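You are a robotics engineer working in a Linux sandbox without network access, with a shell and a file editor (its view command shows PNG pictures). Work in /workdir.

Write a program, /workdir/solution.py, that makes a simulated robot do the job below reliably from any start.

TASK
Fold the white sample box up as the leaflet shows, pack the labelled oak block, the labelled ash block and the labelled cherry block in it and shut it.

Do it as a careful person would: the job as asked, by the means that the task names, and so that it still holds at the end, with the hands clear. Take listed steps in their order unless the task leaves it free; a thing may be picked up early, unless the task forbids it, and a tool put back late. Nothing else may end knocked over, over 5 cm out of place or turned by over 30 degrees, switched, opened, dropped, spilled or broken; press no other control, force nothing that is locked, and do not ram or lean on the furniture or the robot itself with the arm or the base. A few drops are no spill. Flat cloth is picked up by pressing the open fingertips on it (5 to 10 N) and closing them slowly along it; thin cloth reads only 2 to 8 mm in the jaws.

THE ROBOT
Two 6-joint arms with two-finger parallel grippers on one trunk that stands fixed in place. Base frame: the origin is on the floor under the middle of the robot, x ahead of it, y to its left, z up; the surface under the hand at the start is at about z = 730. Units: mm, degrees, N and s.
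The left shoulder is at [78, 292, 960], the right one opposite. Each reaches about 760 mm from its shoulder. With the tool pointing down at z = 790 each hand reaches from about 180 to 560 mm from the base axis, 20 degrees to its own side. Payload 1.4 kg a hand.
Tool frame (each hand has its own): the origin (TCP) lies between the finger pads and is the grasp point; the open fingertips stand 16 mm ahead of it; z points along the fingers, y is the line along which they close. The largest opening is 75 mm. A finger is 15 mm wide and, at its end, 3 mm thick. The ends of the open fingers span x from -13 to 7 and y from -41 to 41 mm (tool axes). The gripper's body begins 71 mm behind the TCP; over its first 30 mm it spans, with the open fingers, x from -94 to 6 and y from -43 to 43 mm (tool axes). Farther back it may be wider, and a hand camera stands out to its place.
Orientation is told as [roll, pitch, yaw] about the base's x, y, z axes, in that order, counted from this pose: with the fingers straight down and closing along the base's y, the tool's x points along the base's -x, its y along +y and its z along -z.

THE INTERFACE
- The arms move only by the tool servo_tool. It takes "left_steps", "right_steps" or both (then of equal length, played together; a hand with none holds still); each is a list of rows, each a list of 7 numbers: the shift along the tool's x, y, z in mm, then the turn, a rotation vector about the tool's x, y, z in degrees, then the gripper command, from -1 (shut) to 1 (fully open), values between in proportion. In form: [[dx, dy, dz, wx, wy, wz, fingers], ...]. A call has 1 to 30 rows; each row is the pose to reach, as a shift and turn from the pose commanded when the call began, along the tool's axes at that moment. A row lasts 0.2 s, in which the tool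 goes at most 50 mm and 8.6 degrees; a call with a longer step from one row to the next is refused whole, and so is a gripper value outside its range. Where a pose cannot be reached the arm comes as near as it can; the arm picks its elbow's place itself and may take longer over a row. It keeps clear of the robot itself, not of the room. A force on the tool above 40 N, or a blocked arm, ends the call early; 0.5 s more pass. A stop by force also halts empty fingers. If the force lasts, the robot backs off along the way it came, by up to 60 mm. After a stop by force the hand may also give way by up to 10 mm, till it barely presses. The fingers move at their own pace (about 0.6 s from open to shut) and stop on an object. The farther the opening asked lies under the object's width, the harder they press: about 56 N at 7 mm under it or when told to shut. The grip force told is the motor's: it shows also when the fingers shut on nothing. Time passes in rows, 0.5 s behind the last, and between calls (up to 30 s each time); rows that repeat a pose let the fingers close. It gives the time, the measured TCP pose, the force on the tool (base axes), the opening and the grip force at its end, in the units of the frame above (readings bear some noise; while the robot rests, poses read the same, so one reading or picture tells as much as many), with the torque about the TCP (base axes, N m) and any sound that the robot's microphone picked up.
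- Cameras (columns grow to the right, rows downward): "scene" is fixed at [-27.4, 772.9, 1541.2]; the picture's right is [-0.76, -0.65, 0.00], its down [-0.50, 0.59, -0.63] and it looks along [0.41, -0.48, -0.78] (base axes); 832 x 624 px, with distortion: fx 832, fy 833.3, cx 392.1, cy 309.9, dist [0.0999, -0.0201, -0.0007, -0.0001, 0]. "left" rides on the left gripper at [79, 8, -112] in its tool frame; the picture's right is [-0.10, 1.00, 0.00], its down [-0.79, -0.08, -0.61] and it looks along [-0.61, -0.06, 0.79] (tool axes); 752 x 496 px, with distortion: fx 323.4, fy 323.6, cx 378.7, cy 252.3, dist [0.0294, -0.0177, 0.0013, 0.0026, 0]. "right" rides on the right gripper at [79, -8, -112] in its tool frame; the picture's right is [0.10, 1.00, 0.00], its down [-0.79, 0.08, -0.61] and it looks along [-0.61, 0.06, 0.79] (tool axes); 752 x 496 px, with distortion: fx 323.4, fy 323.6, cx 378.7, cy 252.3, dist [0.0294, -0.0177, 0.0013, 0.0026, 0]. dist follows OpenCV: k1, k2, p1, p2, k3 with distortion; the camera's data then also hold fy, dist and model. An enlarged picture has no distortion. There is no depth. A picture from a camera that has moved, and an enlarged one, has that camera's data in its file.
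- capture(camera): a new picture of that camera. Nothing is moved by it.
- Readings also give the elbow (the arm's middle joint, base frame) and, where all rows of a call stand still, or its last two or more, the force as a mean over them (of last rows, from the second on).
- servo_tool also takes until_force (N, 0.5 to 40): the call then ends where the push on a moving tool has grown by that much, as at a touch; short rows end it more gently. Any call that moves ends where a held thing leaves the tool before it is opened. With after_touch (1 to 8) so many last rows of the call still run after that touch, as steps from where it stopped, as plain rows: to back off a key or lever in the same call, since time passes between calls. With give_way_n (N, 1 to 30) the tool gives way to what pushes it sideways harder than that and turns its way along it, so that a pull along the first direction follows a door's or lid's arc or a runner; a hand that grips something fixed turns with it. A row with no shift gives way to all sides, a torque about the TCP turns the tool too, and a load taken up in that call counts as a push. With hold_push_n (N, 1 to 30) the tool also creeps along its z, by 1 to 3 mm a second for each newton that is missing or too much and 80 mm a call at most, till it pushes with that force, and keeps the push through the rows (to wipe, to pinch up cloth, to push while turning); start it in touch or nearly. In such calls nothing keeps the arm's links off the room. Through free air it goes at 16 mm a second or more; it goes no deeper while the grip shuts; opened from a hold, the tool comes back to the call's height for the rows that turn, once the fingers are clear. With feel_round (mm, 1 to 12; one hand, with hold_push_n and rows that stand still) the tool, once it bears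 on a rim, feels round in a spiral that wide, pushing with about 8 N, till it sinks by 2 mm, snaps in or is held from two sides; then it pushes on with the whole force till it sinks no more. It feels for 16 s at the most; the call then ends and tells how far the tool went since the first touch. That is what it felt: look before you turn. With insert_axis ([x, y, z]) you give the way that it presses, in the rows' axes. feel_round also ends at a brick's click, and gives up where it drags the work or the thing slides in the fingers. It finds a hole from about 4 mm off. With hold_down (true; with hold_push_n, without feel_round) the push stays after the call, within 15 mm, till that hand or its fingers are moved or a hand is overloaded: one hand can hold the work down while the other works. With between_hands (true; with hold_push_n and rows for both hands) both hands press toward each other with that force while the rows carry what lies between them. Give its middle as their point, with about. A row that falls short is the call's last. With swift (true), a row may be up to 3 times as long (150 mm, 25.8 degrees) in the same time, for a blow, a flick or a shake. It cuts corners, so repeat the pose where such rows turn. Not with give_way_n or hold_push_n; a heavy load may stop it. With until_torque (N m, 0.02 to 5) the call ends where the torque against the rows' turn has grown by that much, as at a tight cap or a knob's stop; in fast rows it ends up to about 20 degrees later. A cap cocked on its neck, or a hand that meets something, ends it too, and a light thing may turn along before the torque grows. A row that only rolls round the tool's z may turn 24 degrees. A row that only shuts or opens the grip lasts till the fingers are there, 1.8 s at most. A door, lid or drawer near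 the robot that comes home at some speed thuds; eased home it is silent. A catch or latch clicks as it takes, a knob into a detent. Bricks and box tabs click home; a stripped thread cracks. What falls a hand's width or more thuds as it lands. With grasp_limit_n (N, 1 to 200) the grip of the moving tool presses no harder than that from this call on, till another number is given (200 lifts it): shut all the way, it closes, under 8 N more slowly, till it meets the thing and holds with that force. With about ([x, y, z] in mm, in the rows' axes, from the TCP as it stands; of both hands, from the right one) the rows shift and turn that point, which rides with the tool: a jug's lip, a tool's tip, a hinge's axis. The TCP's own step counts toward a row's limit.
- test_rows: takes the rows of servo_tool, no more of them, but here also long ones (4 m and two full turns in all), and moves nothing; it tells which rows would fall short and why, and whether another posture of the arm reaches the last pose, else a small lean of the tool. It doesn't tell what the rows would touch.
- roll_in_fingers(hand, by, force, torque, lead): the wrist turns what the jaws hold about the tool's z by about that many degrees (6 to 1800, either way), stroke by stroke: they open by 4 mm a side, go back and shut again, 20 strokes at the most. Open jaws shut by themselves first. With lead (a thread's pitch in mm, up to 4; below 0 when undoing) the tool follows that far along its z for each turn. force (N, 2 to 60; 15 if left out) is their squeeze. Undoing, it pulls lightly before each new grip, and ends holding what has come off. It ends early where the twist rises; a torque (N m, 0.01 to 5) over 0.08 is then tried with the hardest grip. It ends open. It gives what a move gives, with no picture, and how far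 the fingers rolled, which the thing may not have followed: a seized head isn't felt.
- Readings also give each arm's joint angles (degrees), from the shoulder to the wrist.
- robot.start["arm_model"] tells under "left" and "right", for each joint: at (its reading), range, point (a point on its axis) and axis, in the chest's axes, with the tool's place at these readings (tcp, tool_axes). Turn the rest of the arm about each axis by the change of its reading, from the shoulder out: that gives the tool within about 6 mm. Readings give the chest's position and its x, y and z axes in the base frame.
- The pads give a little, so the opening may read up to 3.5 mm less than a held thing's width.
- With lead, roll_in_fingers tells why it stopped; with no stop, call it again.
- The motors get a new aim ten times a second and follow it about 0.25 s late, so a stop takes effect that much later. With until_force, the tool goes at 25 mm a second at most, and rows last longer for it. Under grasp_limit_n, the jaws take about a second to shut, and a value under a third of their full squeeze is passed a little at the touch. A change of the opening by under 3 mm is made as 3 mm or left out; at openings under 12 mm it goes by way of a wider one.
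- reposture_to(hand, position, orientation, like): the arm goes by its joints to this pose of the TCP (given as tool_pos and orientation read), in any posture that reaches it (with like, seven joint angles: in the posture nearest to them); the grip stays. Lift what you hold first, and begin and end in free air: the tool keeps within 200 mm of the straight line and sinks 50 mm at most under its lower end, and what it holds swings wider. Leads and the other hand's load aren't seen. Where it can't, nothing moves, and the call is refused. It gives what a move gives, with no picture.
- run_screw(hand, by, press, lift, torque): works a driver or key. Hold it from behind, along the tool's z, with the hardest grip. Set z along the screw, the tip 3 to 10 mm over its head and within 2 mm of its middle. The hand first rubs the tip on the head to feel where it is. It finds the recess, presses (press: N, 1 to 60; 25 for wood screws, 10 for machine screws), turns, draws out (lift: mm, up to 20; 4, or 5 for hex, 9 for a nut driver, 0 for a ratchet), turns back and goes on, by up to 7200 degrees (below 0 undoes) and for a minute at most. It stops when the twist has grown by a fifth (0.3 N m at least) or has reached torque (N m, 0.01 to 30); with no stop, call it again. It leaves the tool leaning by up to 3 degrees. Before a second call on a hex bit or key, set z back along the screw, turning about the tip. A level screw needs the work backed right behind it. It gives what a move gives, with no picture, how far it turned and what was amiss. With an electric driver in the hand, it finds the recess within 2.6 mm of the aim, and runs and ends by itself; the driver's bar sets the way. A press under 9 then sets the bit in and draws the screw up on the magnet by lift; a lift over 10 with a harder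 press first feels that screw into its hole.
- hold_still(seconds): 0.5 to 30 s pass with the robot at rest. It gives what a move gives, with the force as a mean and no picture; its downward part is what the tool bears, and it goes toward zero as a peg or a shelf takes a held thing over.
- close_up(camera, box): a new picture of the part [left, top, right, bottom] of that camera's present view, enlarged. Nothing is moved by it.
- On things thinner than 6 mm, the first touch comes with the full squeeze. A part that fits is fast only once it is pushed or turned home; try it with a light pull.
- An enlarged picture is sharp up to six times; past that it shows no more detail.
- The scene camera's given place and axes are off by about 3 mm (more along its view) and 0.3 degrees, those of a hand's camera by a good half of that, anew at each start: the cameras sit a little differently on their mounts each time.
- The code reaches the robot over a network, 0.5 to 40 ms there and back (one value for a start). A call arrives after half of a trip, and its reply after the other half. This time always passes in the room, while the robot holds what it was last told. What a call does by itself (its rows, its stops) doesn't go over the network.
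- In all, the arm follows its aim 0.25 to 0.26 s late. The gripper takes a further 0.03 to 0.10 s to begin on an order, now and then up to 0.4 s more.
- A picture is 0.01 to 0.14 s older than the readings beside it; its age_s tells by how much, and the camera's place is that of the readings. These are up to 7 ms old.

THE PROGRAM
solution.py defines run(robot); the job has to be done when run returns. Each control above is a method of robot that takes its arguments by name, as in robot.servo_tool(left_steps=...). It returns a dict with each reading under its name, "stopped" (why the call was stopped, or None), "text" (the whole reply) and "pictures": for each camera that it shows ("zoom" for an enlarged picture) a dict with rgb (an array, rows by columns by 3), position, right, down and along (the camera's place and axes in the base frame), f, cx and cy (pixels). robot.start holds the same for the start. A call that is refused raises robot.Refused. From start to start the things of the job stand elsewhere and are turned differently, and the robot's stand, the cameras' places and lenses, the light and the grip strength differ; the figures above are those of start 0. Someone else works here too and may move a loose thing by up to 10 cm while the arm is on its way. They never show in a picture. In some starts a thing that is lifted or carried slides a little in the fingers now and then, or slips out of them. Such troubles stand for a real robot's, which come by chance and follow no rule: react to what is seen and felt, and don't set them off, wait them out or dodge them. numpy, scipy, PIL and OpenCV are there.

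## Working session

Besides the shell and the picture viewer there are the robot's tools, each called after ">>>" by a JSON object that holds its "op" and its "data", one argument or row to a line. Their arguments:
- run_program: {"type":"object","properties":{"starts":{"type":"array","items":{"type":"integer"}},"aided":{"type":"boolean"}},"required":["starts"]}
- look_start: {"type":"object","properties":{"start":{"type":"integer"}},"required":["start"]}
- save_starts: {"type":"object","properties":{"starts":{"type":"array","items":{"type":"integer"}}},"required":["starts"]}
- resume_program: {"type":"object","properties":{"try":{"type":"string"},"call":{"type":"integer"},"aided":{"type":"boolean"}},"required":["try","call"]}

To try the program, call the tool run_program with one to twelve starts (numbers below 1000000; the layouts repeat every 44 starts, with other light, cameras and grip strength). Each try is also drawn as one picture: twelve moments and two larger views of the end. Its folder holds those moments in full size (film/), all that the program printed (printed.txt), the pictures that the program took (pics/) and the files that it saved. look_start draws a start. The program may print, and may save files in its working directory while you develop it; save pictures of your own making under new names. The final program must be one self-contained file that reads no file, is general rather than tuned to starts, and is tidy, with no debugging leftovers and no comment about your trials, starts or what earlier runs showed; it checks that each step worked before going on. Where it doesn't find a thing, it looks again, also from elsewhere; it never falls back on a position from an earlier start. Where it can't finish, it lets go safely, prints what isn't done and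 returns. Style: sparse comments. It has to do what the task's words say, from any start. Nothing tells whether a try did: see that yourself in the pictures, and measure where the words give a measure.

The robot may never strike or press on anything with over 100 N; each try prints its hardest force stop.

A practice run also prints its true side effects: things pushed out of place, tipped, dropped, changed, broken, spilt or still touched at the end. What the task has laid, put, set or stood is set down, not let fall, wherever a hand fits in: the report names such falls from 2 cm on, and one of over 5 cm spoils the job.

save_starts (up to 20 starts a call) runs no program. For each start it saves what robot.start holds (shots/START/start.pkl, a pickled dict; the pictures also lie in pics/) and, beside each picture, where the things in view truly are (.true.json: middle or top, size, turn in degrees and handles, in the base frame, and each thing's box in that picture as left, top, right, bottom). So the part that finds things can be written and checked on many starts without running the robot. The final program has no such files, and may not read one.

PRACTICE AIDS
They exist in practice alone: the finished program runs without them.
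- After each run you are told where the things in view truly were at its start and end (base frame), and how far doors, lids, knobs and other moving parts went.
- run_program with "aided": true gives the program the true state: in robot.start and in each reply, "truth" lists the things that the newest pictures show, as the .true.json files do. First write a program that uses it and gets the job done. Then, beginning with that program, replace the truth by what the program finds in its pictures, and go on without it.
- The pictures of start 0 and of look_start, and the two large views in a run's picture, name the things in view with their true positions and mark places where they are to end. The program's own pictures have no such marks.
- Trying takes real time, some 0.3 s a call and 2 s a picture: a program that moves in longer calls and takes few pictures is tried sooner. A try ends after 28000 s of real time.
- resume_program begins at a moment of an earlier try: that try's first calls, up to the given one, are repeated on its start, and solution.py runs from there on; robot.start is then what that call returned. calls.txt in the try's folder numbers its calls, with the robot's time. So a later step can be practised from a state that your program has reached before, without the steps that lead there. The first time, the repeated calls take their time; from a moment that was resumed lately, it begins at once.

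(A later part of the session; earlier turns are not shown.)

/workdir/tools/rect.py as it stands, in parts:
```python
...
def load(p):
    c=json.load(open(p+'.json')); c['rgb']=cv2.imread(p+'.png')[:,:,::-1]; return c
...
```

```bash
cd /workdir; grep -n "== packing" runs/092_start61/log.txt; sed -n '/== packing/,$p' runs/092_start61/log.txt | cut -c1-260 | head -150
```

```text
271:835 == packing the blocks t1387 cpu130 wall1902
427:1241 == packing the blocks t1976 cpu182 wall2606
573:1609 == packing the blocks t2542 cpu233 wall3175
835 == packing the blocks t1387 cpu130 wall1902
835 -- ck
835    searched 21 23 (array([435.,  50.]), -18)
835   carry left side- (0, -1, 0) 27 1.0
840   glance p256 [-1.2 -1.  -0.1] sup 94 0.80
843    wall g 2.0 56.4 
854 check p259 t1418 sup 768 0.87 err [-4.9 -4.8 -0.6] side+~87.0+-0.0 side-~90.0+-0.0 |  box(444, 56, -17, 0) 
854 DO Put  right [1.0, 24.0] score 20 at [439.  51. -18.]
854 -- ck
857   blocks p260 cherry cherry [-12.8  -8.3   0. ] -1 m2 ;
860   blocks p261 cherry cherry [ -8.8 -14.7   0. ] -1 m3 ; oak oak [-12.5 -15.2   0. ] -1 m3 ; ash ash [-11.  -15.4   0. ] -1 m3 ;
860 pack 0 3 cherry 35 u 53 [ 0.6  0.  -0.8] [-3.7  0.  10.6]
864   blocks p262 cherry cherry [-12.4 -12.    0. ] -1 m3 ; ash ash [-16.  -11.5   0. ] 0 m6 ;
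871    touch right -1.7 -2.5
873    held 41.2 33.6
877    peek p263 
888 check p266 t1472 sup 702 0.85 err [-4.2 -4.9 -0.8]  |  box(446, 54, -16, 0) 
888 -- ck
891   blocks p267 cherry cherry [-8.1 -8.6 -1.5] -1 m3 ;
894   blocks p268 oak oak [-13.1 -14.8   0. ] -1 m3 ; ash ash [-11.5 -15.1   0. ] -1 m3 ;
894 pack 1 2 ash 12 u -53 [ 0.7  0.  -0.7] [-32.2   0.    9.4]
898   blocks p269 ash ash [-12.7 -16.7   0. ] -1 m4 ; oak oak [-16.2 -14.9   0. ] 0 m6 ;
905    touch right -1.8 -4.3
907    held 41.2 37.1
911    peek p270 
923 check p273 t1528 sup 687 0.84 err [-4.8 -4.8 -0.6]  |  box(444, 54, -17, 0) 
923 -- ck
926   blocks p274 ash ash [-8.2 -7.2 -1.5] -1 m3 ; cherry cherry [-9.1 -9.2 -1.5] 0 m3 ;
929   blocks p275 oak oak [-12.9 -14.4   0. ] -1 m3 ;
929 pack 2 1 oak -58 u -1 [ 0.6 -0.  -0.8] [-31.2   0.    8.8]
929   relay -99 False
929   shift [-82.9  -8.3   0. ]
929    drag [ 0.7  0.1 -0.7] 16.0 [-32.  -0.   9.]
932   blocks p276 oak oak [-14.7 -15.    0. ] 0 m5 ;
936    touch right -0.3 -4.6
939    dragged [759.  759.2 761.6 760.7 744.2]
945 check p279 t1562 sup 695 0.84 err [-4.8 -4.9 -0.5]  |  
945 -- ck
948   blocks p280 cherry cherry [-9.1 -9.2 -1.5] 0 m3 ; ash ash [-8.3 -7.4 -1.5] -1 m3 ;
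951   blocks p281 oak oak [-12.8 -14.3   0. ] -1 m2 ;
951 pack 2 1 oak -54 u -1 [ 0.7  0.  -0.7] [-32.2   0.    9.4]
951   relay -99 False
951   shift [-82.9  -8.3   0. ]
951    drag [ 0.7  0.  -0.7] 50.0 [-16.   0.   9.]
954   blocks p282 oak oak [-11.9 -13.2   0. ] 0 m5 ;
958    touch right 1.0 -3.6
961    dragged [759.  759.2 760.  759.9 743.2]
967 check p285 t1594 sup 684 0.84 err [-4.9 -4.9 -0.5]  |  
967 -- ck
970   blocks p286 cherry cherry [-9.2 -9.2 -1.5] 0 m3 ; ash ash [-8.2 -7.2 -1.5] -1 m3 ;
973   blocks p287 oak oak [-13.2 -13.8   0. ] 0 m3 ;
973 pack 2 1 oak -34 u -1 [ 0.7  0.  -0.7] [-32.2   0.    9.4]
973   relay -99 False
973   shift [-65.5  29.9   0. ]
973    drag [ 0.6  0.2 -0.8] 16.0 [-32.  -0.   9.]
976   blocks p288 oak oak [-13.6 -15.    0. ] 0 m5 ;
980    touch right 0.1 -3.5
985    dragged [759.  759.2 761.  760.5 760.5 760.3 743.6]
991 check p291 t1630 sup 697 0.84 err [-4.7 -4.9 -0.5]  |  
991 -- ck
994   blocks p292 cherry cherry [-9.2 -9.3 -1.5] 0 m3 ; ash ash [-8.7 -7.4 -1.5] -1 m3 ;
997   blocks p293
1000   blocks p294 ash ash [-2.2 -5.6 -1.5] -1 m3 ; cherry cherry [-2.3 -7.6 -1.5] 0 m3 ;
1003   blocks p295
1006   blocks p296
1010   blocks p297 ash ash [-5.3 -5.7 -1.5] 0 m4 ; cherry cherry [-5.3 -7.  -1.5] 1 m4 ;
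1013   blocks p298 ash ash [-2.4 -6.6 -1.5] -1 m3 ; cherry cherry [-2.3 -9.3 -1.5] 0 m3 ;
1013 -- ck
1016   blocks p299 cherry cherry [-8.9 -9.2 -1.5] 0 m3 ; ash ash [-8.3 -7.6 -1.5] -1 m3 ;
1019   blocks p300
1022   blocks p301 ash ash [-2.3 -6.2 -1.5] -1 m3 ; cherry cherry [-2.3 -8.4 -1.5] 0 m3 ;
1025   blocks p302 cherry cherry [-11.5  -7.7  -1.5] 0 m3 ;
1028   blocks p303
1032   blocks p304 ash ash [-5.4 -5.5 -1.5] -1 m3 ; cherry cherry [-5.6 -7.  -1.5] 0 m4 ;
1035   blocks p305 ash ash [-2.3 -6.3 -1.5] -1 m3 ; cherry cherry [-2.3 -8.8 -1.5] 0 m3 ;
1035 -- ck
1038   blocks p306 cherry cherry [-9.  -9.1 -1.5] 0 m3 ; ash ash [-8.4 -7.4 -1.5] -1 m4 ;
1041   blocks p307
1044   blocks p308 ash ash [-2.6 -6.1 -1.5] -1 m3 ; cherry cherry [-2.6 -8.3 -1.5] 0 m3 ;
1047   blocks p309 cherry cherry [-11.5  -8.   -1.5] 0 m3 ;
1050   blocks p310
1054   blocks p311 ash ash [-5.4 -5.6 -1.5] -1 m3 ; cherry cherry [-5.3 -7.  -1.5] 0 m4 ;
1057   blocks p312 ash ash [-1.9 -6.8 -1.5] -1 m3 ; cherry cherry [-1.8 -9.5 -1.5] 0 m3 ;
1057 -- ck
1060   blocks p313 ash ash [-8.6 -7.  -1.5] -1 m3 ; cherry cherry [-9.1 -8.9 -1.5] 0 m3 ;
1063   blocks p314
1066   blocks p315 cherry cherry [-2.6 -7.9 -1.5] 0 m2 ; ash ash [-2.6 -5.7 -1.5] -1 m2 ;
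1069   blocks p316 cherry cherry [-10.9  -8.   -1.5] 0 m7 ;
1072   blocks p317
1076   blocks p318 ash ash [-5.1 -5.4 -1.5] -1 m3 ; cherry cherry [-5.4 -6.8 -1.5] 0 m4 ;
1079   blocks p319 ash ash [-1.7 -6.6 -1.5] -1 m3 ; cherry cherry [-1.8 -9.2 -1.5] 0 m3 ;
1079 -- ck
1082   blocks p320 cherry cherry [-9.  -9.3 -1.5] 0 m3 ; ash ash [-8.5 -7.6 -1.5] -1 m3 ;
1085   blocks p321
1088   blocks p322 ash ash [-2.5 -6.3 -1.5] -1 m3 ; cherry cherry [-2.4 -8.5 -1.5] 0 m3 ;
1091   blocks p323
1094   blocks p324
1098   blocks p325 ash ash [-5.3 -5.3 -1.5] 0 m3 ; cherry cherry [-5.4 -6.7 -1.5] 0 m4 ;
1101   blocks p326 ash ash [-2.  -6.8 -1.5] -1 m3 ; cherry cherry [-2.1 -9.3 -1.5] 0 m3 ;
1101 -- ck
1104   blocks p327 cherry cherry [-9.2 -9.3 -1.5] 0 m3 ; ash ash [-8.8 -7.7 -1.5] -1 m3 ;
1107   blocks p328
1110   blocks p329 ash ash [-2.5 -6.  -1.5] -1 m2 ; cherry cherry [-2.3 -8.2 -1.5] 0 m3 ;
1113   blocks p330 cherry cherry [-10.7  -7.8  -1.5] 0 m3 ;
1116   blocks p331
1120   blocks p332 ash ash [-5.5 -5.5 -1.5] 0 m3 ; cherry cherry [-5.5 -7.  -1.5] 1 m4 ;
1123   blocks p333 ash ash [-1.8 -6.7 -1.5] -1 m3 ; cherry cherry [-1.8 -9.4 -1.5] 0 m3 ;
1123 -- ck
1126   blocks p334 ash ash [-8.  -7.3 -1.5] -1 m3 ; cherry cherry [-8.7 -9.  -1.5] 0 m3 ;
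1129   blocks p335
1132   blocks p336 ash ash [-2.4 -6.1 -1.5] -1 m2 ; cherry cherry [-2.3 -8.2 -1.5] 0 m3 ;
1135   blocks p337 cherry cherry [-11.4  -7.6  -1.5] 0 m3 ;
1138   blocks p338
1142   blocks p339 ash ash [-5.3 -5.7 -1.5] -1 m3 ; cherry cherry [-5.5 -7.1 -1.5] 0 m4 ;
1145   blocks p340 ash ash [-2.  -6.9 -1.5] -1 m3 ; cherry cherry [-1.9 -9.6 -1.5] 0 m3 ;
1145 -- ck
1148   blocks p341 cherry cherry [-9.3 -9.5 -1.5] 0 m3 ; ash ash [-8.8 -7.9 -1.5] -1 m3 ;
1151   blocks p342
1154   blocks p343 ash ash [-2.6 -5.8 -1.5] -1 m3 ; cherry cherry [-2.7 -8.  -1.5] 0 m3 ;
1157   blocks p344 cherry cherry [-11.   -8.2  -1.5] 0 m3 ;
1160   blocks p345
1164   blocks p346 ash ash [-5.4 -5.5 -1.5] 0 m3 ; cherry cherry [-6.  -7.1 -1.5] 0 m4 ;
1167   blocks p347 ash ash [-2.  -6.9 -1.5] -1 m3 ; cherry cherry [-2.1 -9.5 -1.5] 0 m3 ;
1167 -- ck
1170   blocks p348 cherry cherry [-9.2 -8.9 -1.5] 0 m3 ; ash ash [-8.5 -7.3 -1.5] -1 m4 ;
1173   blocks p349
1176   blocks p350 ash ash [-2.5 -5.8 -1.5] -1 m3 ; cherry cherry [-2.3 -8.2 -1.5] 0 m3 ;
1179   blocks p351
1182   blocks p352
1186   blocks p353 ash ash [-5.1 -5.3 -1.5] 0 m3 ; cherry cherry [-5.4 -6.6 -1.5] 0 m4 ;
1189   blocks p354 ash ash [-2.2 -6.2 -1.5] -1 m3 ; cherry cherry [-2.1 -8.8 -1.5] 0 m3 ;
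1189 -- ck
1192   blocks p355 ash ash [-8.6 -7.6 -1.5] -1 m3 ; cherry cherry [-9.1 -9.2 -1.5] 0 m3 ;
1195   blocks p356
1198   blocks p357 ash ash [-2.6 -6.1 -1.5] -1 m3 ; cherry cherry [-2.4 -8.4 -1.5] 0 m3 ;
1201   blocks p358 cherry cherry [-11.5  -8.   -1.5] 0 m3 ;
1204   blocks p359
1208   blocks p360 ash ash [-5.5 -5.8 -1.5] 0 m3 ; cherry cherry [-5.9 -7.  -1.5] 0 m4 ;
1211   blocks p361 ash ash [-2.1 -6.7 -1.5] -1 m3 ; cherry cherry [-2.1 -9.4 -1.5] 0 m3 ;
1211 -- ck
1214   blocks p362 cherry cherry [-9.1 -8.9 -1.5] 0 m3 ; ash ash [-8.3 -7.2 -1.5] -1 m3 ;
1217   blocks p363
1220   blocks p364 ash ash [-2.6 -6.2 -1.5] -1 m2 ; cherry cherry [-2.1 -8.3 -1.5] 0 m3 ;
1223   blocks p365 cherry cherry [-11.6  -7.9  -1.5] 0 m3 ;
1226   blocks p366
1230   blocks p367 ash ash [-5.7 -5.6 -1.5] -1 m3 ; cherry cherry [-6.2 -7.  -1.5] 0 m4 ;
1233   blocks p368 ash ash [-2.  -6.8 -1.5] -1 m3 ; cherry cherry [-2.  -9.5 -1.5] 0 m3 ;
1233 SETBACK Traceback (most recent call last):
  File "solution.py", line 2798, in run
    steps[0][1](cell)
```

View /workdir/runs/092_start61/film.png

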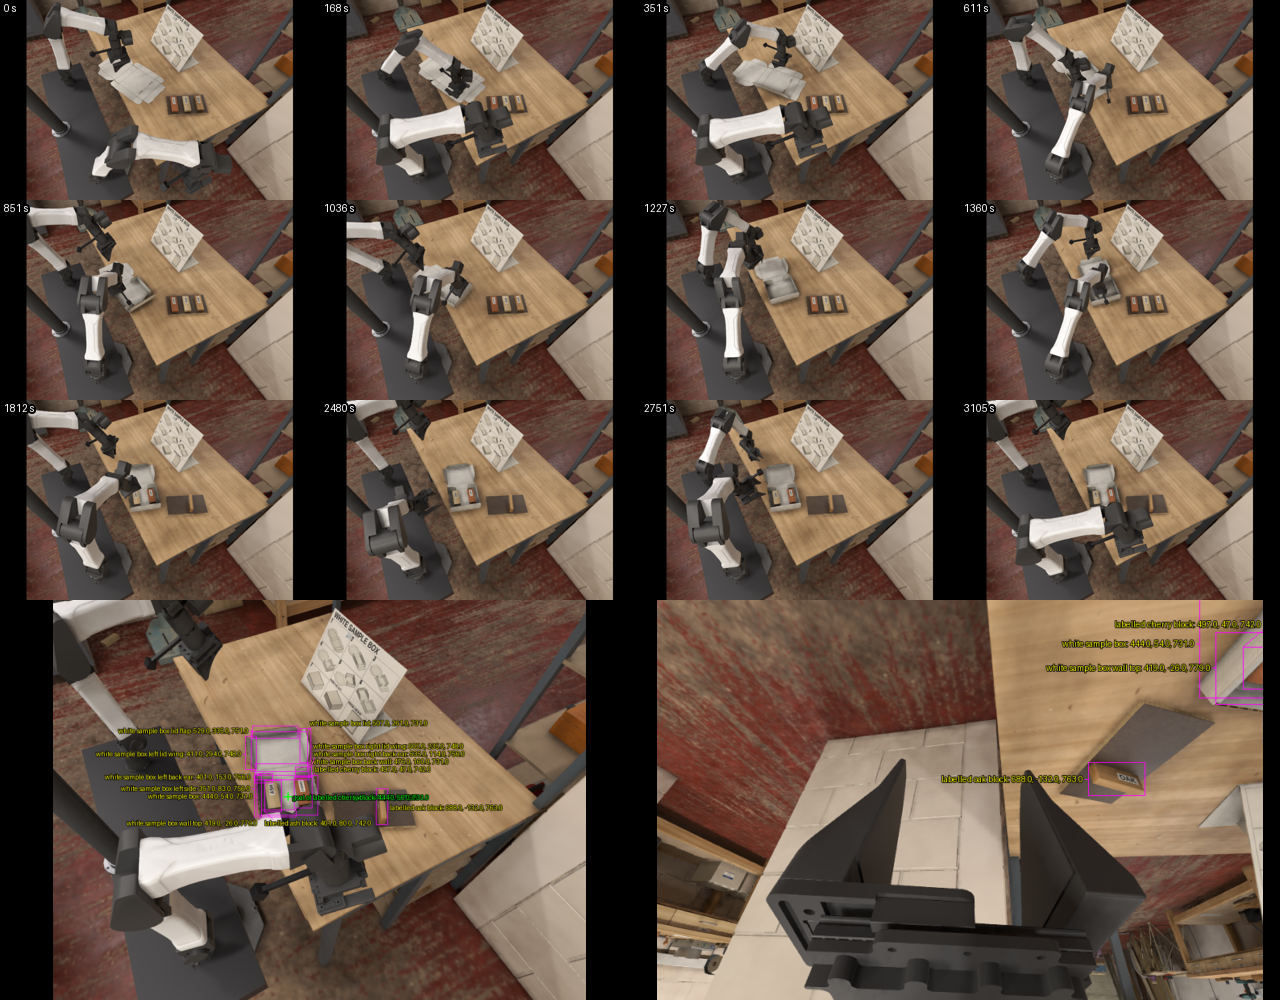

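```bash
cd /workdir; for s in 49 58 60 61 70 85 36 38 39; do echo "--- $s"; sed -n '/== packing/,/== shutting/p' runs/092_start$s/log.txt | grep -E "pack |relay|shift|drag|TROUBLE|held" | cut -c1-200 | head -24; done
python3 - <<'EOF'
import pickle
L=pickle.load(open('/workdir/runs/092_start61/log.pkl','rb'))
for r in L[925:1000]:
    for t in r.get('truth') or []:
        if 'oak' in t['name'] and r['kind'].startswith('cap'): print(r['n'],t['centre'],t['yaw'],t.get('tilt'))
EOF
```

```text
--- 49
810 pack 0 3 oak 38 u 53 [ 0.4  0.  -0.9] [-0.1  0.  11. ]
821    held 41.4 35.6
840 pack 1 2 ash -3 u -53 [ 0.7  0.  -0.7] [17.8  0.   9.4]
840   relay -99 False
840   shift [-35.4   6.3   0. ]
840    drag [ 0.3 -0.2 -0.9] 50.0 [0. 0. 9.]
849    dragged [759.  759.2 760.2 760.2]
861 pack 1 2 ash 38 u -53 [ 0.4  0.  -0.9] [-0.1  0.  11. ]
872    held 41.4 35.5
893 pack 2 1 cherry -80 u 2 [ 0.7  0.  -0.7] [17.8  0.   9.4]
893   relay -99 False
893   shift [-63.5  54.    0. ]
893    drag [ 0.5 -0.2 -0.8] 50.0 [ 0. -0.  9.]
906    dragged [759.  759.2 760.1 760.2 760.3 760.2 760.1]
918 pack 2 1 cherry -13 u 2 [ 0.7  0.  -0.7] [17.8  0.   9.4]
918   relay -99 False
918   shift [-70.9  12.7   0. ]
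918    drag [ 0.4 -0.2 -0.9] 50.0 [-0.  0.  9.]
931    dragged [759.  759.2 760.5 760.8 760.6 760.1 760.3]
943 pack 2 1 cherry 38 u 2 [ 0.4  0.  -0.9] [-0.1  0.  11. ]
954    held 41.4 35.7
--- 58
983 pack 0 3 ash 34 u 53 [ 0.6  0.  -0.8] [-3.7  0.  10.6]
995    held 41.0 35.9
1026 pack 1 2 cherry 38 u -53 [ 0.4  0.  -0.9] [-0.1  0.  11. ]
1035    held 41.4 32.4
1056 pack 2 1 oak -3 u 2 [ 0.7  0.  -0.7] [17.8  0.   9.4]
1056   relay -99 False
1056   shift [-34.9  -8.7   0. ]
1056    drag [ 0.2 -0.1 -1. ] 50.0 [-0. -0.  9.]
1066    dragged [759.  759.2 760.5 759.9]
1078 pack 2 1 oak 15 u 0 [ 0.4  0.  -0.9] [-0.1  0.  11. ]
1091    held 41.0 32.3
--- 60
903 pack 0 3 oak 38 u 53 [ 0.4  0.  -0.9] [-0.1  0.  11. ]
914    held 41.2 37.2
934 pack 1 2 ash 22 u -53 [ 0.2  0.  -1. ] [ 3.5  0.  10.6]
945    held 41.2 38.6
968 pack 2 1 cherry -67 u -2 [-0.2  0.  -1. ] [-25.6   0.   10. ]
968   relay -99 False
968   shift [-77.1  31.7   0. ]
968    drag [ 0.5 -0.2 -0.9] 50.0 [-0. -0.  9.]
981    dragged [759.  759.2 760.3 759.5 760.1 759.3 759.3]
993 pack 2 1 cherry -9 u -1 [ 0.4  0.  -0.9] [24.9  0.  11. ]
993   relay -99 False
993   shift [-35.7  -5.    0. ]
993    drag [ 0.2 -0.1 -1. ] 50.0 [ 0. -0.  9.]
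1003    dragged [759.  759.2 760.5 760.7]
1015 pack 2 1 cherry 36 u -1 [ 0.4  0.  -0.9] [-0.1  0.  11. ]
1026    held 41.2 37.9
--- 61
860 pack 0 3 cherry 35 u 53 [ 0.6  0.  -0.8] [-3.7  0.  10.6]
873    held 41.2 33.6
894 pack 1 2 ash 12 u -53 [ 0.7  0.  -0.7] [-32.2   0.    9.4]
907    held 41.2 37.1
929 pack 2 1 oak -58 u -1 [ 0.6 -0.  -0.8] [-31.2   0.    8.8]
929   relay -99 False
929   shift [-82.9  -8.3   0. ]
929    drag [ 0.7  0.1 -0.7] 16.0 [-32.  -0.   9.]
939    dragged [759.  759.2 761.6 760.7 744.2]
951 pack 2 1 oak -54 u -1 [ 0.7  0.  -0.7] [-32.2   0.    9.4]
951   relay -99 False
951   shift [-82.9  -8.3   0. ]
951    drag [ 0.7  0.  -0.7] 50.0 [-16.   0.   9.]
961    dragged [759.  759.2 760.  759.9 743.2]
973 pack 2 1 oak -34 u -1 [ 0.7  0.  -0.7] [-32.2   0.    9.4]
973   relay -99 False
973   shift [-65.5  29.9   0. ]
973    drag [ 0.6  0.2 -0.8] 16.0 [-32.  -0.   9.]
985    dragged [759.  759.2 761.  760.5 760.5 760.3 743.6]
1259 pack 2 1 ash 20 u 4 [ 0.4  0.  -0.9] [-0.1  0.  11. ]
1262 TROUBLE a block has moved
1281 pack 2 1 oak 15 u 0 [ 0.7  0.  -0.7] [-32.2   0.    9.4]
1284 TROUBLE a block has moved
1627 pack 2 1 ash 23 u 5 [ 0.6  0.  -0.8] [-3.7  0.  10.6]
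--- 70
944 pack 0 3 ash 24 u 53 [ 0.6  0.  -0.8] [-28.7   0.   10.6]
955    held 41.6 38.8
976 pack 1 2 cherry 34 u -53 [ 0.6  0.  -0.8] [-3.7  0.  10.6]
987    held 41.4 35.1
1009 pack 2 1 oak 15 u 1 [ 0.7  0.  -0.7] [-32.2   0.    9.4]
1020    held 41.2 38.9
--- 85
958 pack 0 3 oak 35 u 53 [ 0.6  0.  -0.8] [-3.7  0.  10.6]
970    held 41.5 32.5
992 pack 1 2 ash 11 u -53 [ 0.7  0.  -0.7] [-7.2  0.   9.4]
1004    held 41.1 36.2
1026 pack 2 1 cherry -76 u 3 [ 0.7  0.  -0.7] [17.8  0.   9.4]
1026   relay -99 False
1026   shift [-44.6 -70.4   0. ]
1026    drag [ 0.6 -0.  -0.8] 50.0 [ 0. -0.  9.]
1039    dragged [759.  759.2 760.1 760.4 760.6 760.1 760.2]
1051 pack 2 1 cherry -24 u 1 [ 0.7  0.  -0.7] [17.8  0.   9.4]
1051   relay -99 False
1051   shift [-63.9 -33.1   0. ]
1051    drag [ 0.4 -0.  -0.9] 50.0 [-0.  0.  9.]
1063    dragged [759.  759.2 761.1 760.6 760.2 760.7 750.5]
1075 pack 2 1 cherry -5 u 1 [ 0.7  0.  -0.7] [17.8  0.   9.4]
1075   relay -99 False
1075   shift [-63.9 -33.1   0. ]
1075    drag [ 0.3  0.1 -0.9] 50.0 [0. 0. 9.]
1087    dragged [759.  759.2 760.8 760.5 760.1 760.7 750. ]
1099 pack 2 1 cherry 33 u 1 [ 0.7  0.  -0.7] [-7.2  0.   9.4]
1110    held 41.1 36.8
--- 36
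837 pack 0 3 oak 34 u 53 [ 0.6  0.  -0.8] [-3.7  0.  10.6]
847    held 41.5 32.5
867 pack 1 2 ash 38 u -53 [ 0.4  0.  -0.9] [-0.1  0.  11. ]
880    held 41.5 35.9
900 pack 2 1 cherry 38 u 2 [ 0.4  0.  -0.9] [-0.1  0.  11. ]
908    held 41.2 32.7
--- 38
857 pack 0 3 oak 35 u 53 [ 0.6  0.  -0.8] [-3.7  0.  10.6]
867    held 41.4 35.8
889 pack 1 2 ash 40 u -53 [ 0.2  0.  -1. ] [ 3.5  0.  10.6]
900    held 41.2 39.4
922 pack 2 1 cherry -1 u -0 [ 0.6  0.  -0.8] [21.3  0.  10.6]
922   relay -99 False
922   shift [-35.6   5.3   0. ]
922    drag [ 0.2 -0.2 -1. ] 50.0 [0. 0. 9.]
931    dragged [759.  759.2 760.2 760.3]
946 pack 2 1 cherry 38 u 1 [ 0.4  0.  -0.9] [-0.1  0.  11. ]
956    held 41.2 38.7
--- 39
1139 pack 0 3 oak 34 u 53 [ 0.6  0.  -0.8] [-3.7  0.  10.6]
1148    held 41.4 35.9
1170 pack 1 2 ash 39 u -53 [ 0.2  0.  -1. ] [ 3.5  0.  10.6]
1181    held 41.4 36.3
1203 pack 2 1 cherry 39 u -1 [ 0.4  0.  -0.9] [-0.1  0.  11. ]
1213    held 41.4 35.7
926 [742.0, -149.0, 751.0] 66.0 0
929 [742.0, -149.0, 751.0] 66.0 0
932 [742.0, -149.0, 751.0] 66.0 0
943 [737.0, -151.0, 751.0] 64.0 0
944 [737.0, -151.0, 751.0] 64.0 0
948 [737.0, -151.0, 751.0] 64.0 0
951 [737.0, -151.0, 751.0] 64.0 0
954 [737.0, -151.0, 751.0] 64.0 0
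965 [727.0, -154.0, 751.0] 60.0 0
966 [727.0, -154.0, 751.0] 60.0 0
970 [727.0, -154.0, 751.0] 60.0 0
973 [727.0, -154.0, 751.0] 60.0 0
976 [727.0, -154.0, 751.0] 60.0 0
989 [688.0, -132.0, 763.0] 61.0 90
990 [688.0, -132.0, 763.0] 61.0 90
994 [688.0, -132.0, 763.0] 61.0 90
997 [688.0, -132.0, 763.0] 61.0 90
1000 [688.0, -132.0, 763.0] 61.0 90
```

```bash
cd /workdir; cat src/core.py
```

```text
"""Folds the sample box, packs the three blocks in it and shuts it."""
import re
from collections import Counter, namedtuple
from contextlib import suppress
from itertools import product, takewhile

import cv2
import numpy as np
from scipy.ndimage import map_coordinates
from scipy.spatial.distance import cdist
from scipy.spatial.transform import Rotation

TABLE = 730.0
UP = np.array([0.0, 0.0, 1.0])
NONE = np.zeros(3)


class Trouble(Exception):
    """A step that could not be done."""


class NoWay(Trouble):
    """No clear way was found."""


# ---------------------------------------------------------------- geometry

def vec(*values):
    return np.array(values, float)


def unit(v):
    return np.asarray(v, float) / np.linalg.norm(v)


def rv(degrees):
    return cv2.Rodrigues(np.radians(np.asarray(degrees, float)))[0]


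def turn_of(R):
    w = vec(R[2, 1] - R[1, 2], R[0, 2] - R[2, 0], R[1, 0] - R[0, 1]) / 2
    sine, cosine = np.linalg.norm(w), (np.trace(R) - 1) / 2
    if cosine < -0.99:
        return np.degrees(cv2.Rodrigues(np.ascontiguousarray(R))[0].ravel())
    return np.degrees(w * (np.arctan2(sine, cosine) / sine if sine > 1e-9 else 1.0))


def T(R=np.eye(3), p=NONE):
    M = np.eye(4)
    M[:3, :3] = R
    M[:3, 3] = p
    return M


def inv(M):
    return T(M[:3, :3].T, -M[:3, :3].T @ M[:3, 3])


def apply(M, points):
    return np.asarray(points, float) @ M[:3, :3].T + M[:3, 3]


def about(point, degrees):
    R = rv(degrees)
    return T(R, point - R @ point)


def squared(R):
    U, _, V = np.linalg.svd(R)
    return U @ V


def blend(A, B, share):
    R = A[:3, :3] @ rv(turn_of(A[:3, :3].T @ B[:3, :3]) * share)
    return T(R, A[:3, 3] + (B[:3, 3] - A[:3, 3]) * share)


def gap(A, B):
    return np.linalg.norm(B[:3, 3] - A[:3, 3]), np.linalg.norm(turn_of(A[:3, :3].T @ B[:3, :3]))


def flat_pose(x, y, yaw, z=TABLE):
    return T(rv([0, 0, yaw]), [x, y, z])


def yaw_of(M):
    return np.degrees(np.arctan2(M[1, 0], M[0, 0]))


def wrap(angle, period=360.0):
    return (angle + period / 2) % period - period / 2


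def cos(degrees):
    return np.cos(np.radians(degrees))


def sin(degrees):
    return np.sin(np.radians(degrees))


# ---------------------------------------------------------------- the arms

DOWN = np.diag([-1.0, 1.0, -1.0])
TIP = vec(1.5, 0, 16)
JOINTS = [0, 1, 3, 4, 5, 6]
STIFFNESS = np.radians([80, 80, 80, 10, 10, 10])  # N m per degree
FRICTION = vec(0.25, 1.0, 0.6, 0.5, 0.48, 0.42)  # degrees of lag
SAG = vec(0, 0, -0.3, 0, 0, 0)
GIVE = 0.16  # mm per N that the readings don't show

# A pose of the tool, the force it is to exert at the tool point `at`, and its opening.
Aim = namedtuple('Aim', 'pose force at opening', defaults=(NONE, TIP, None))


def stacked(aims):
    return Aim(*(np.array(column, float) for column in zip(*aims)))


def moved(frame, aim):
    return aim._replace(pose=frame @ aim.pose, force=aim.force @ frame[:3, :3].T)


def lifted(aim, height):
    return aim._replace(pose=T(p=UP * height) @ aim.pose, force=NONE)


def pressing(aim, press, sideways=NONE):
    return aim._replace(pose=T(p=-UP * GIVE * press) @ aim.pose, force=sideways - press * UP)


def placed(point, R, at=TIP):
    return T(R, np.asarray(point, float) - R @ at)


def leaning(heading, lean):
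    """Fingers level with each other, pointing down and by `lean` toward the heading."""
    return rv([0, 0, heading]) @ rv([0, -lean, 0]) @ DOWN


def sole(lean):
    return vec(1.5 + 5.5 * np.clip(lean / 5, -1, 1), 0, 16)


class Kinematics:
    def __init__(self, model, chest):
        self.axes = np.array([unit(a) for a in np.array(model['axis'])[JOINTS]])
        self.points = p = np.array(model['point'])[JOINTS] + chest
        self.zero = np.array(model['at'])[JOINTS]
        self.limits = np.array(model['range'], float)[JOINTS]
        self.tool = T(squared(np.array(model['tool_axes']).T), np.array(model['tcp']) + chest)
        wrist = p[5] + self.axes[5] * ((p[4] - p[5]) @ self.axes[5])
        self.wrist = apply(inv(self.tool), wrist)
        self.lengths = np.linalg.norm([p[2] - p[1], p[3] - p[2], wrist - p[3]], axis=1)
        self.neck = np.linalg.norm((p[1] - p[0])[:2])
        shapes = self.shape(self.pose(self.zero + np.eye(7, 6, -1)))[0]
        self.signs = np.sign(np.diag(shapes[1:] - shapes[0]))
        self.origin = self.zero - self.signs * shapes[0]

    def chain(self, q):
        """The tool's pose, and each joint's axis and a point on it; q may hold many postures."""
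        M, axes, points = np.broadcast_to(np.eye(4), q.shape[:-1] + (4, 4)), [], []
        for axis, point, angle in zip(self.axes, self.points, (q - self.zero).T):
            axes.append(M[..., :3, :3] @ axis)
            points.append(M[..., :3, :3] @ point + M[..., :3, 3])
            K = np.zeros((4, 4))
            K[:3] = np.c_[np.cross(np.eye(3), axis), np.cross(point, axis)]
            M = M @ (np.eye(4) + np.multiply.outer(sin(angle), K) + np.multiply.outer(1 - cos(angle), K @ K))
        return M @ self.tool, np.stack(axes, -2), np.stack(points, -2)

    def pose(self, q):
        return self.chain(q)[0]

    def torques(self, q, force, at):
        M, axes, points = self.chain(q)
        point = (M[..., :3, :3] @ at[..., None])[..., 0] + M[..., :3, 3]
        return (np.cross(axes, point[..., None, :] - points) * force[..., None, :]).sum(-1) / 1000

    def shape(self, poses):
        """For many poses at once: the links' angles, the reach left, and shoulder, elbow and wrist points."""
        upper, fore, hand = self.lengths
        x, z = poses[:, :3, 0], poses[:, :3, 2]
        wrist = poses[:, :3, :3] @ self.wrist + poses[:, :3, 3]
        heading = np.arctan2(*(wrist - self.points[0])[:, 1::-1].T)
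        out = np.c_[np.cos(heading), np.sin(heading), 0 * heading]

        def ray(rise):
            return out * np.cos(rise)[:, None] + UP * np.sin(rise)[:, None]
        shoulder = vec(*self.points[0][:2], self.points[1][2]) + self.neck * out
        pitch = np.arctan2((z * out).sum(1), -z[:, 2]) - np.pi / 2
        knuckle = wrist - hand * ray(pitch)
        d = knuckle - shoulder
        span = np.linalg.norm(d, axis=1)
        rise = np.arctan2(d[:, 2], (d * out).sum(1)) + np.arccos(
            np.clip((upper ** 2 + span ** 2 - fore ** 2) / (2 * upper * span), -1, 1))
        bend = np.arccos(np.clip((span ** 2 - upper ** 2 - fore ** 2) / (2 * upper * fore), -1, 1))
        across = ray(pitch + np.pi / 2)
        sway = np.arcsin(np.clip((z * np.cross(UP, out)).sum(1), -1, 1))
        roll = np.arctan2((np.cross(x, across) * z).sum(1), -(x * across).sum(1))
        angles = np.degrees(np.c_[heading, rise, bend, rise - bend - pitch, sway, roll])
        return angles, upper + fore - span, (shoulder, shoulder + upper * ray(rise), knuckle, wrist, across)

    def inverse(self, poses):
        """Joint angles for each pose, and the degrees left to the nearest limit."""
        angles, reach, _ = self.shape(poses)
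        q = self.origin + self.signs * angles
        slack = np.minimum(q - self.limits[:, 0], self.limits[:, 1] - q).min(1)
        return q, np.minimum(slack, reach / 2 - 1)


class Arm:
    """Plans in true coordinates and makes up for joint offsets, friction and softness."""

    def __init__(self, cell, hand):
        start = cell.robot.start
        self.cell, self.hand = cell, hand
        self.kin = Kinematics(start['arm_model'][hand], vec(0, 0, round(start['chest position'][2])))
        self.offset, self.bias, self.lag = np.zeros(6), SAG, FRICTION.copy()
        self.opening, self.adrift, self.laden = self.read('opening'), False, False
        self.rest, self.brace, self.floor = vec(-15, -5, 95, 70, 90, 0), None, 0.0
        self.mount = inv(self.kin.pose(self.joints())) @ camera_pose(start['pictures'][hand])
        self.restart()

    def read(self, name):
        return self.cell.reply[f'{self.hand}_{name}']

    def joints(self):
        return np.array(self.read('joint angles'))[JOINTS]

    def read_pose(self):
        roll, pitch, yaw = self.read('orientation')
        return T(rv([0, 0, yaw]) @ rv([0, pitch, 0]) @ rv([roll, 0, 0]) @ DOWN, self.read('tool_pos'))

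    def restart(self):
        self.sent, self.q = self.read_pose(), self.joints()
        self.side, self.torque, self.force = np.zeros(6), np.zeros(6), NONE

    def pose(self):
        return self.kin.pose(self.joints() + self.offset)

    def goal(self):
        return self.kin.pose(self.q + self.offset)

    def command(self, q, torque):
        self.side = np.clip(self.side + (q - self.q) / 0.05, -1, 1)
        self.q, self.torque = q, torque
        row = {self: (self.kin.pose(q + self.bias + self.lag * self.side + torque / STIFFNESS), self.opening)}
        if self.brace:
            arm, hold = self.brace
            row.update(arm.command(arm.q, arm.kin.torques(arm.q, hold.force - self.force * (0.5, 0.5, 0), hold.at)))
        return row

    def reaches(self, aim):
        return self.kin.inverse(aim.pose[None])[1][0] > -4

    def solve(self, pose):
        return self.kin.inverse(pose[None])[0][0] - self.offset

    def row(self, aim):
        q, self.force = self.solve(aim.pose), aim.force
        return self.command(q, self.kin.torques(q, aim.force, aim.at))

    def move(self, *aims, step=30.0, turn=6.0, hold=0, ease=False, **options):
        """Goes through the aims in straight lines, as far as the arm reaches."""
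        rows, reached = [], list(takewhile(self.reaches, aims))
        for aim in reached:
            A, B, torque, force = self.goal() @ T(p=aim.at), aim.pose @ T(p=aim.at), self.torque, self.force
            change = np.abs(self.kin.torques(self.q, aim.force, aim.at) - torque).max()
            count = int(np.ceil(max(*np.divide(gap(A, B), (step, turn)), change / 0.7, 1.0) - 0.01))
            self.opening = self.opening if aim.opening is None else aim.opening
            shares = np.arange(1, count + 1) / count
            if ease and aim is aims[-1]:
                shares = np.r_[shares[:-1], 1 - vec(0.45, 0.15, 0.03, 0) / count]
            for share in shares:
                q = self.solve(blend(A, B, share) @ T(p=-aim.at))
                self.force = force + share * (aim.force - force)
                rows.append(self.command(q, torque + share * (self.kin.torques(q, aim.force, aim.at) - torque)))
        if rows:
            self.send(rows + rows[-1:] * hold, **options)
        if len(reached) < len(aims):
            raise Trouble('a pose is out of the %s arm\'s reach' % self.hand)

    def follow(self, aims, limit=8.0, gain=0.7, **options):
        """Goes from aim to aim against a load, adding what force it takes to stay on the way."""
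        extra = NONE
        for aim in aims:
            self.move(aim._replace(force=aim.force + extra), **options)
            SPY.watch and told(SPY.watch, 'step %s' % (aim.force + extra).round(1), True)  #D
            levers = self.kin.torques(self.q, np.eye(3), aim.at)
            give = levers / STIFFNESS @ levers.T * np.radians(1000) + GIVE * np.eye(3)
            extra = extra + gain * np.linalg.solve(give, apply(aim.pose, aim.at) - apply(self.pose(), aim.at))
            extra = extra * min(1, limit / np.linalg.norm(extra))

    def swing(self, *stops, pace=7.0):
        rows = []
        for q in stops:
            start = self.q
            count = int(np.ceil(max(np.abs((q - start) / [0.8, 0.8, 1, 1, 1, 1.2]).max() / pace, 1)))
            rows += [self.command(start + (q - start) * (i + 1) / count, np.zeros(6)) for i in range(count)]
        self.send(rows, grasp_limit_n=200)

    def grip(self, opening, hold=0, **options):
        self.opening = opening
        self.send([self.command(self.q, self.torque)] * (1 + hold), **options)

    def settle(self, within=1.5):
        """In free air, corrects what the readings say is left of the way."""
        for _ in range(2):
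            shift, turn = gap(self.pose() @ T(p=TIP), self.goal() @ T(p=TIP))
            if shift < within and turn < 0.4 * within:
                return
            error = np.clip(self.q - self.joints(), -1.2, 1.2)
            before = self.bias + self.lag * self.side
            self.side = np.where(np.abs(error) > 0.25, np.sign(error), self.side)
            self.bias = np.clip(self.bias + 0.5 * error, -1.2, 1.2)
            after = self.bias + self.lag * self.side
            self.send([{self: (self.kin.pose(self.q + before + (after - before) * share), self.opening)}
                       for share in (0.55, 0.8, 0.93, 1.0)])

    def send(self, rows, **options):
        """Each row tells the pose to command and the opening, for this arm and for one that braces it."""
        arms, again, stride = list(rows[0]), 0, 49.0
        while rows:
            steps, last = [], {arm: arm.sent for arm in arms}
            for row in rows:
                count = int(max(max(np.divide(gap(last[arm], row[arm][0]), (stride, 8.4))) for arm in arms)) + 1
                steps += [{arm: (blend(last[arm], row[arm][0], (i + 1) / count), row[arm][1]) for arm in arms}
                          for i in range(count)]
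                last = {arm: row[arm][0] for arm in arms}
            tables, rows = {}, steps[30:]
            for arm in arms:
                back, table = inv(arm.sent), tables.setdefault(arm.hand + '_steps', [])
                for arm.sent, opening in (step[arm] for step in steps[:30]):
                    D = back @ arm.sent
                    table.append([float(x) for x in (*D[:3, 3], *turn_of(D[:3, :3]), np.clip(opening / 37.5 - 1, -1, 1))])
            reply = self.cell.order('servo_tool', **tables, **options)
            short = [float(mm) + 4 * float(degrees)
                     for mm, degrees in re.findall(r'short by ([\d.]+) mm and ([\d.]+) degrees', reply['text'])]
            for arm in arms:
                arm.adrift |= bool(short)
            if reply['stopped']:
                for arm in self.cell.arms.values():
                    arm.sent, arm.adrift = arm.read_pose(), True
            # A pad that merely comes off the card stops the call too; the push is then built up again gently.
            parted = re.search(r'row (\d+).*left the tool', reply['stopped'] or '')
            if parted and not self.laden and again < 4:
                rows, again, stride = steps[max(int(parted.group(1)) - 2, 0):], again + 1, 10.0
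            elif reply['stopped'] or max(short, default=0) > 12 or 'would meet' in reply['text']:
                for arm in arms:
                    arm.restart()
                raise Trouble('the %s arm was stopped' % self.hand)

    def anchor(self):
        """In free air after a stop: commands a known pose, from which the rows count again."""
        R = self.sent[:3, :3] @ DOWN
        angles = np.degrees([np.arctan2(R[2, 1], R[2, 2]), -np.arcsin(R[2, 0]), np.arctan2(R[1, 0], R[0, 0])])
        with suppress(self.cell.robot.Refused):
            self.cell.order('reposture_to', hand=self.hand, position=self.sent[:3, 3].tolist(), orientation=angles.tolist(),
                            like=list(self.read('joint angles')))
            self.adrift, self.bias = False, SAG
```

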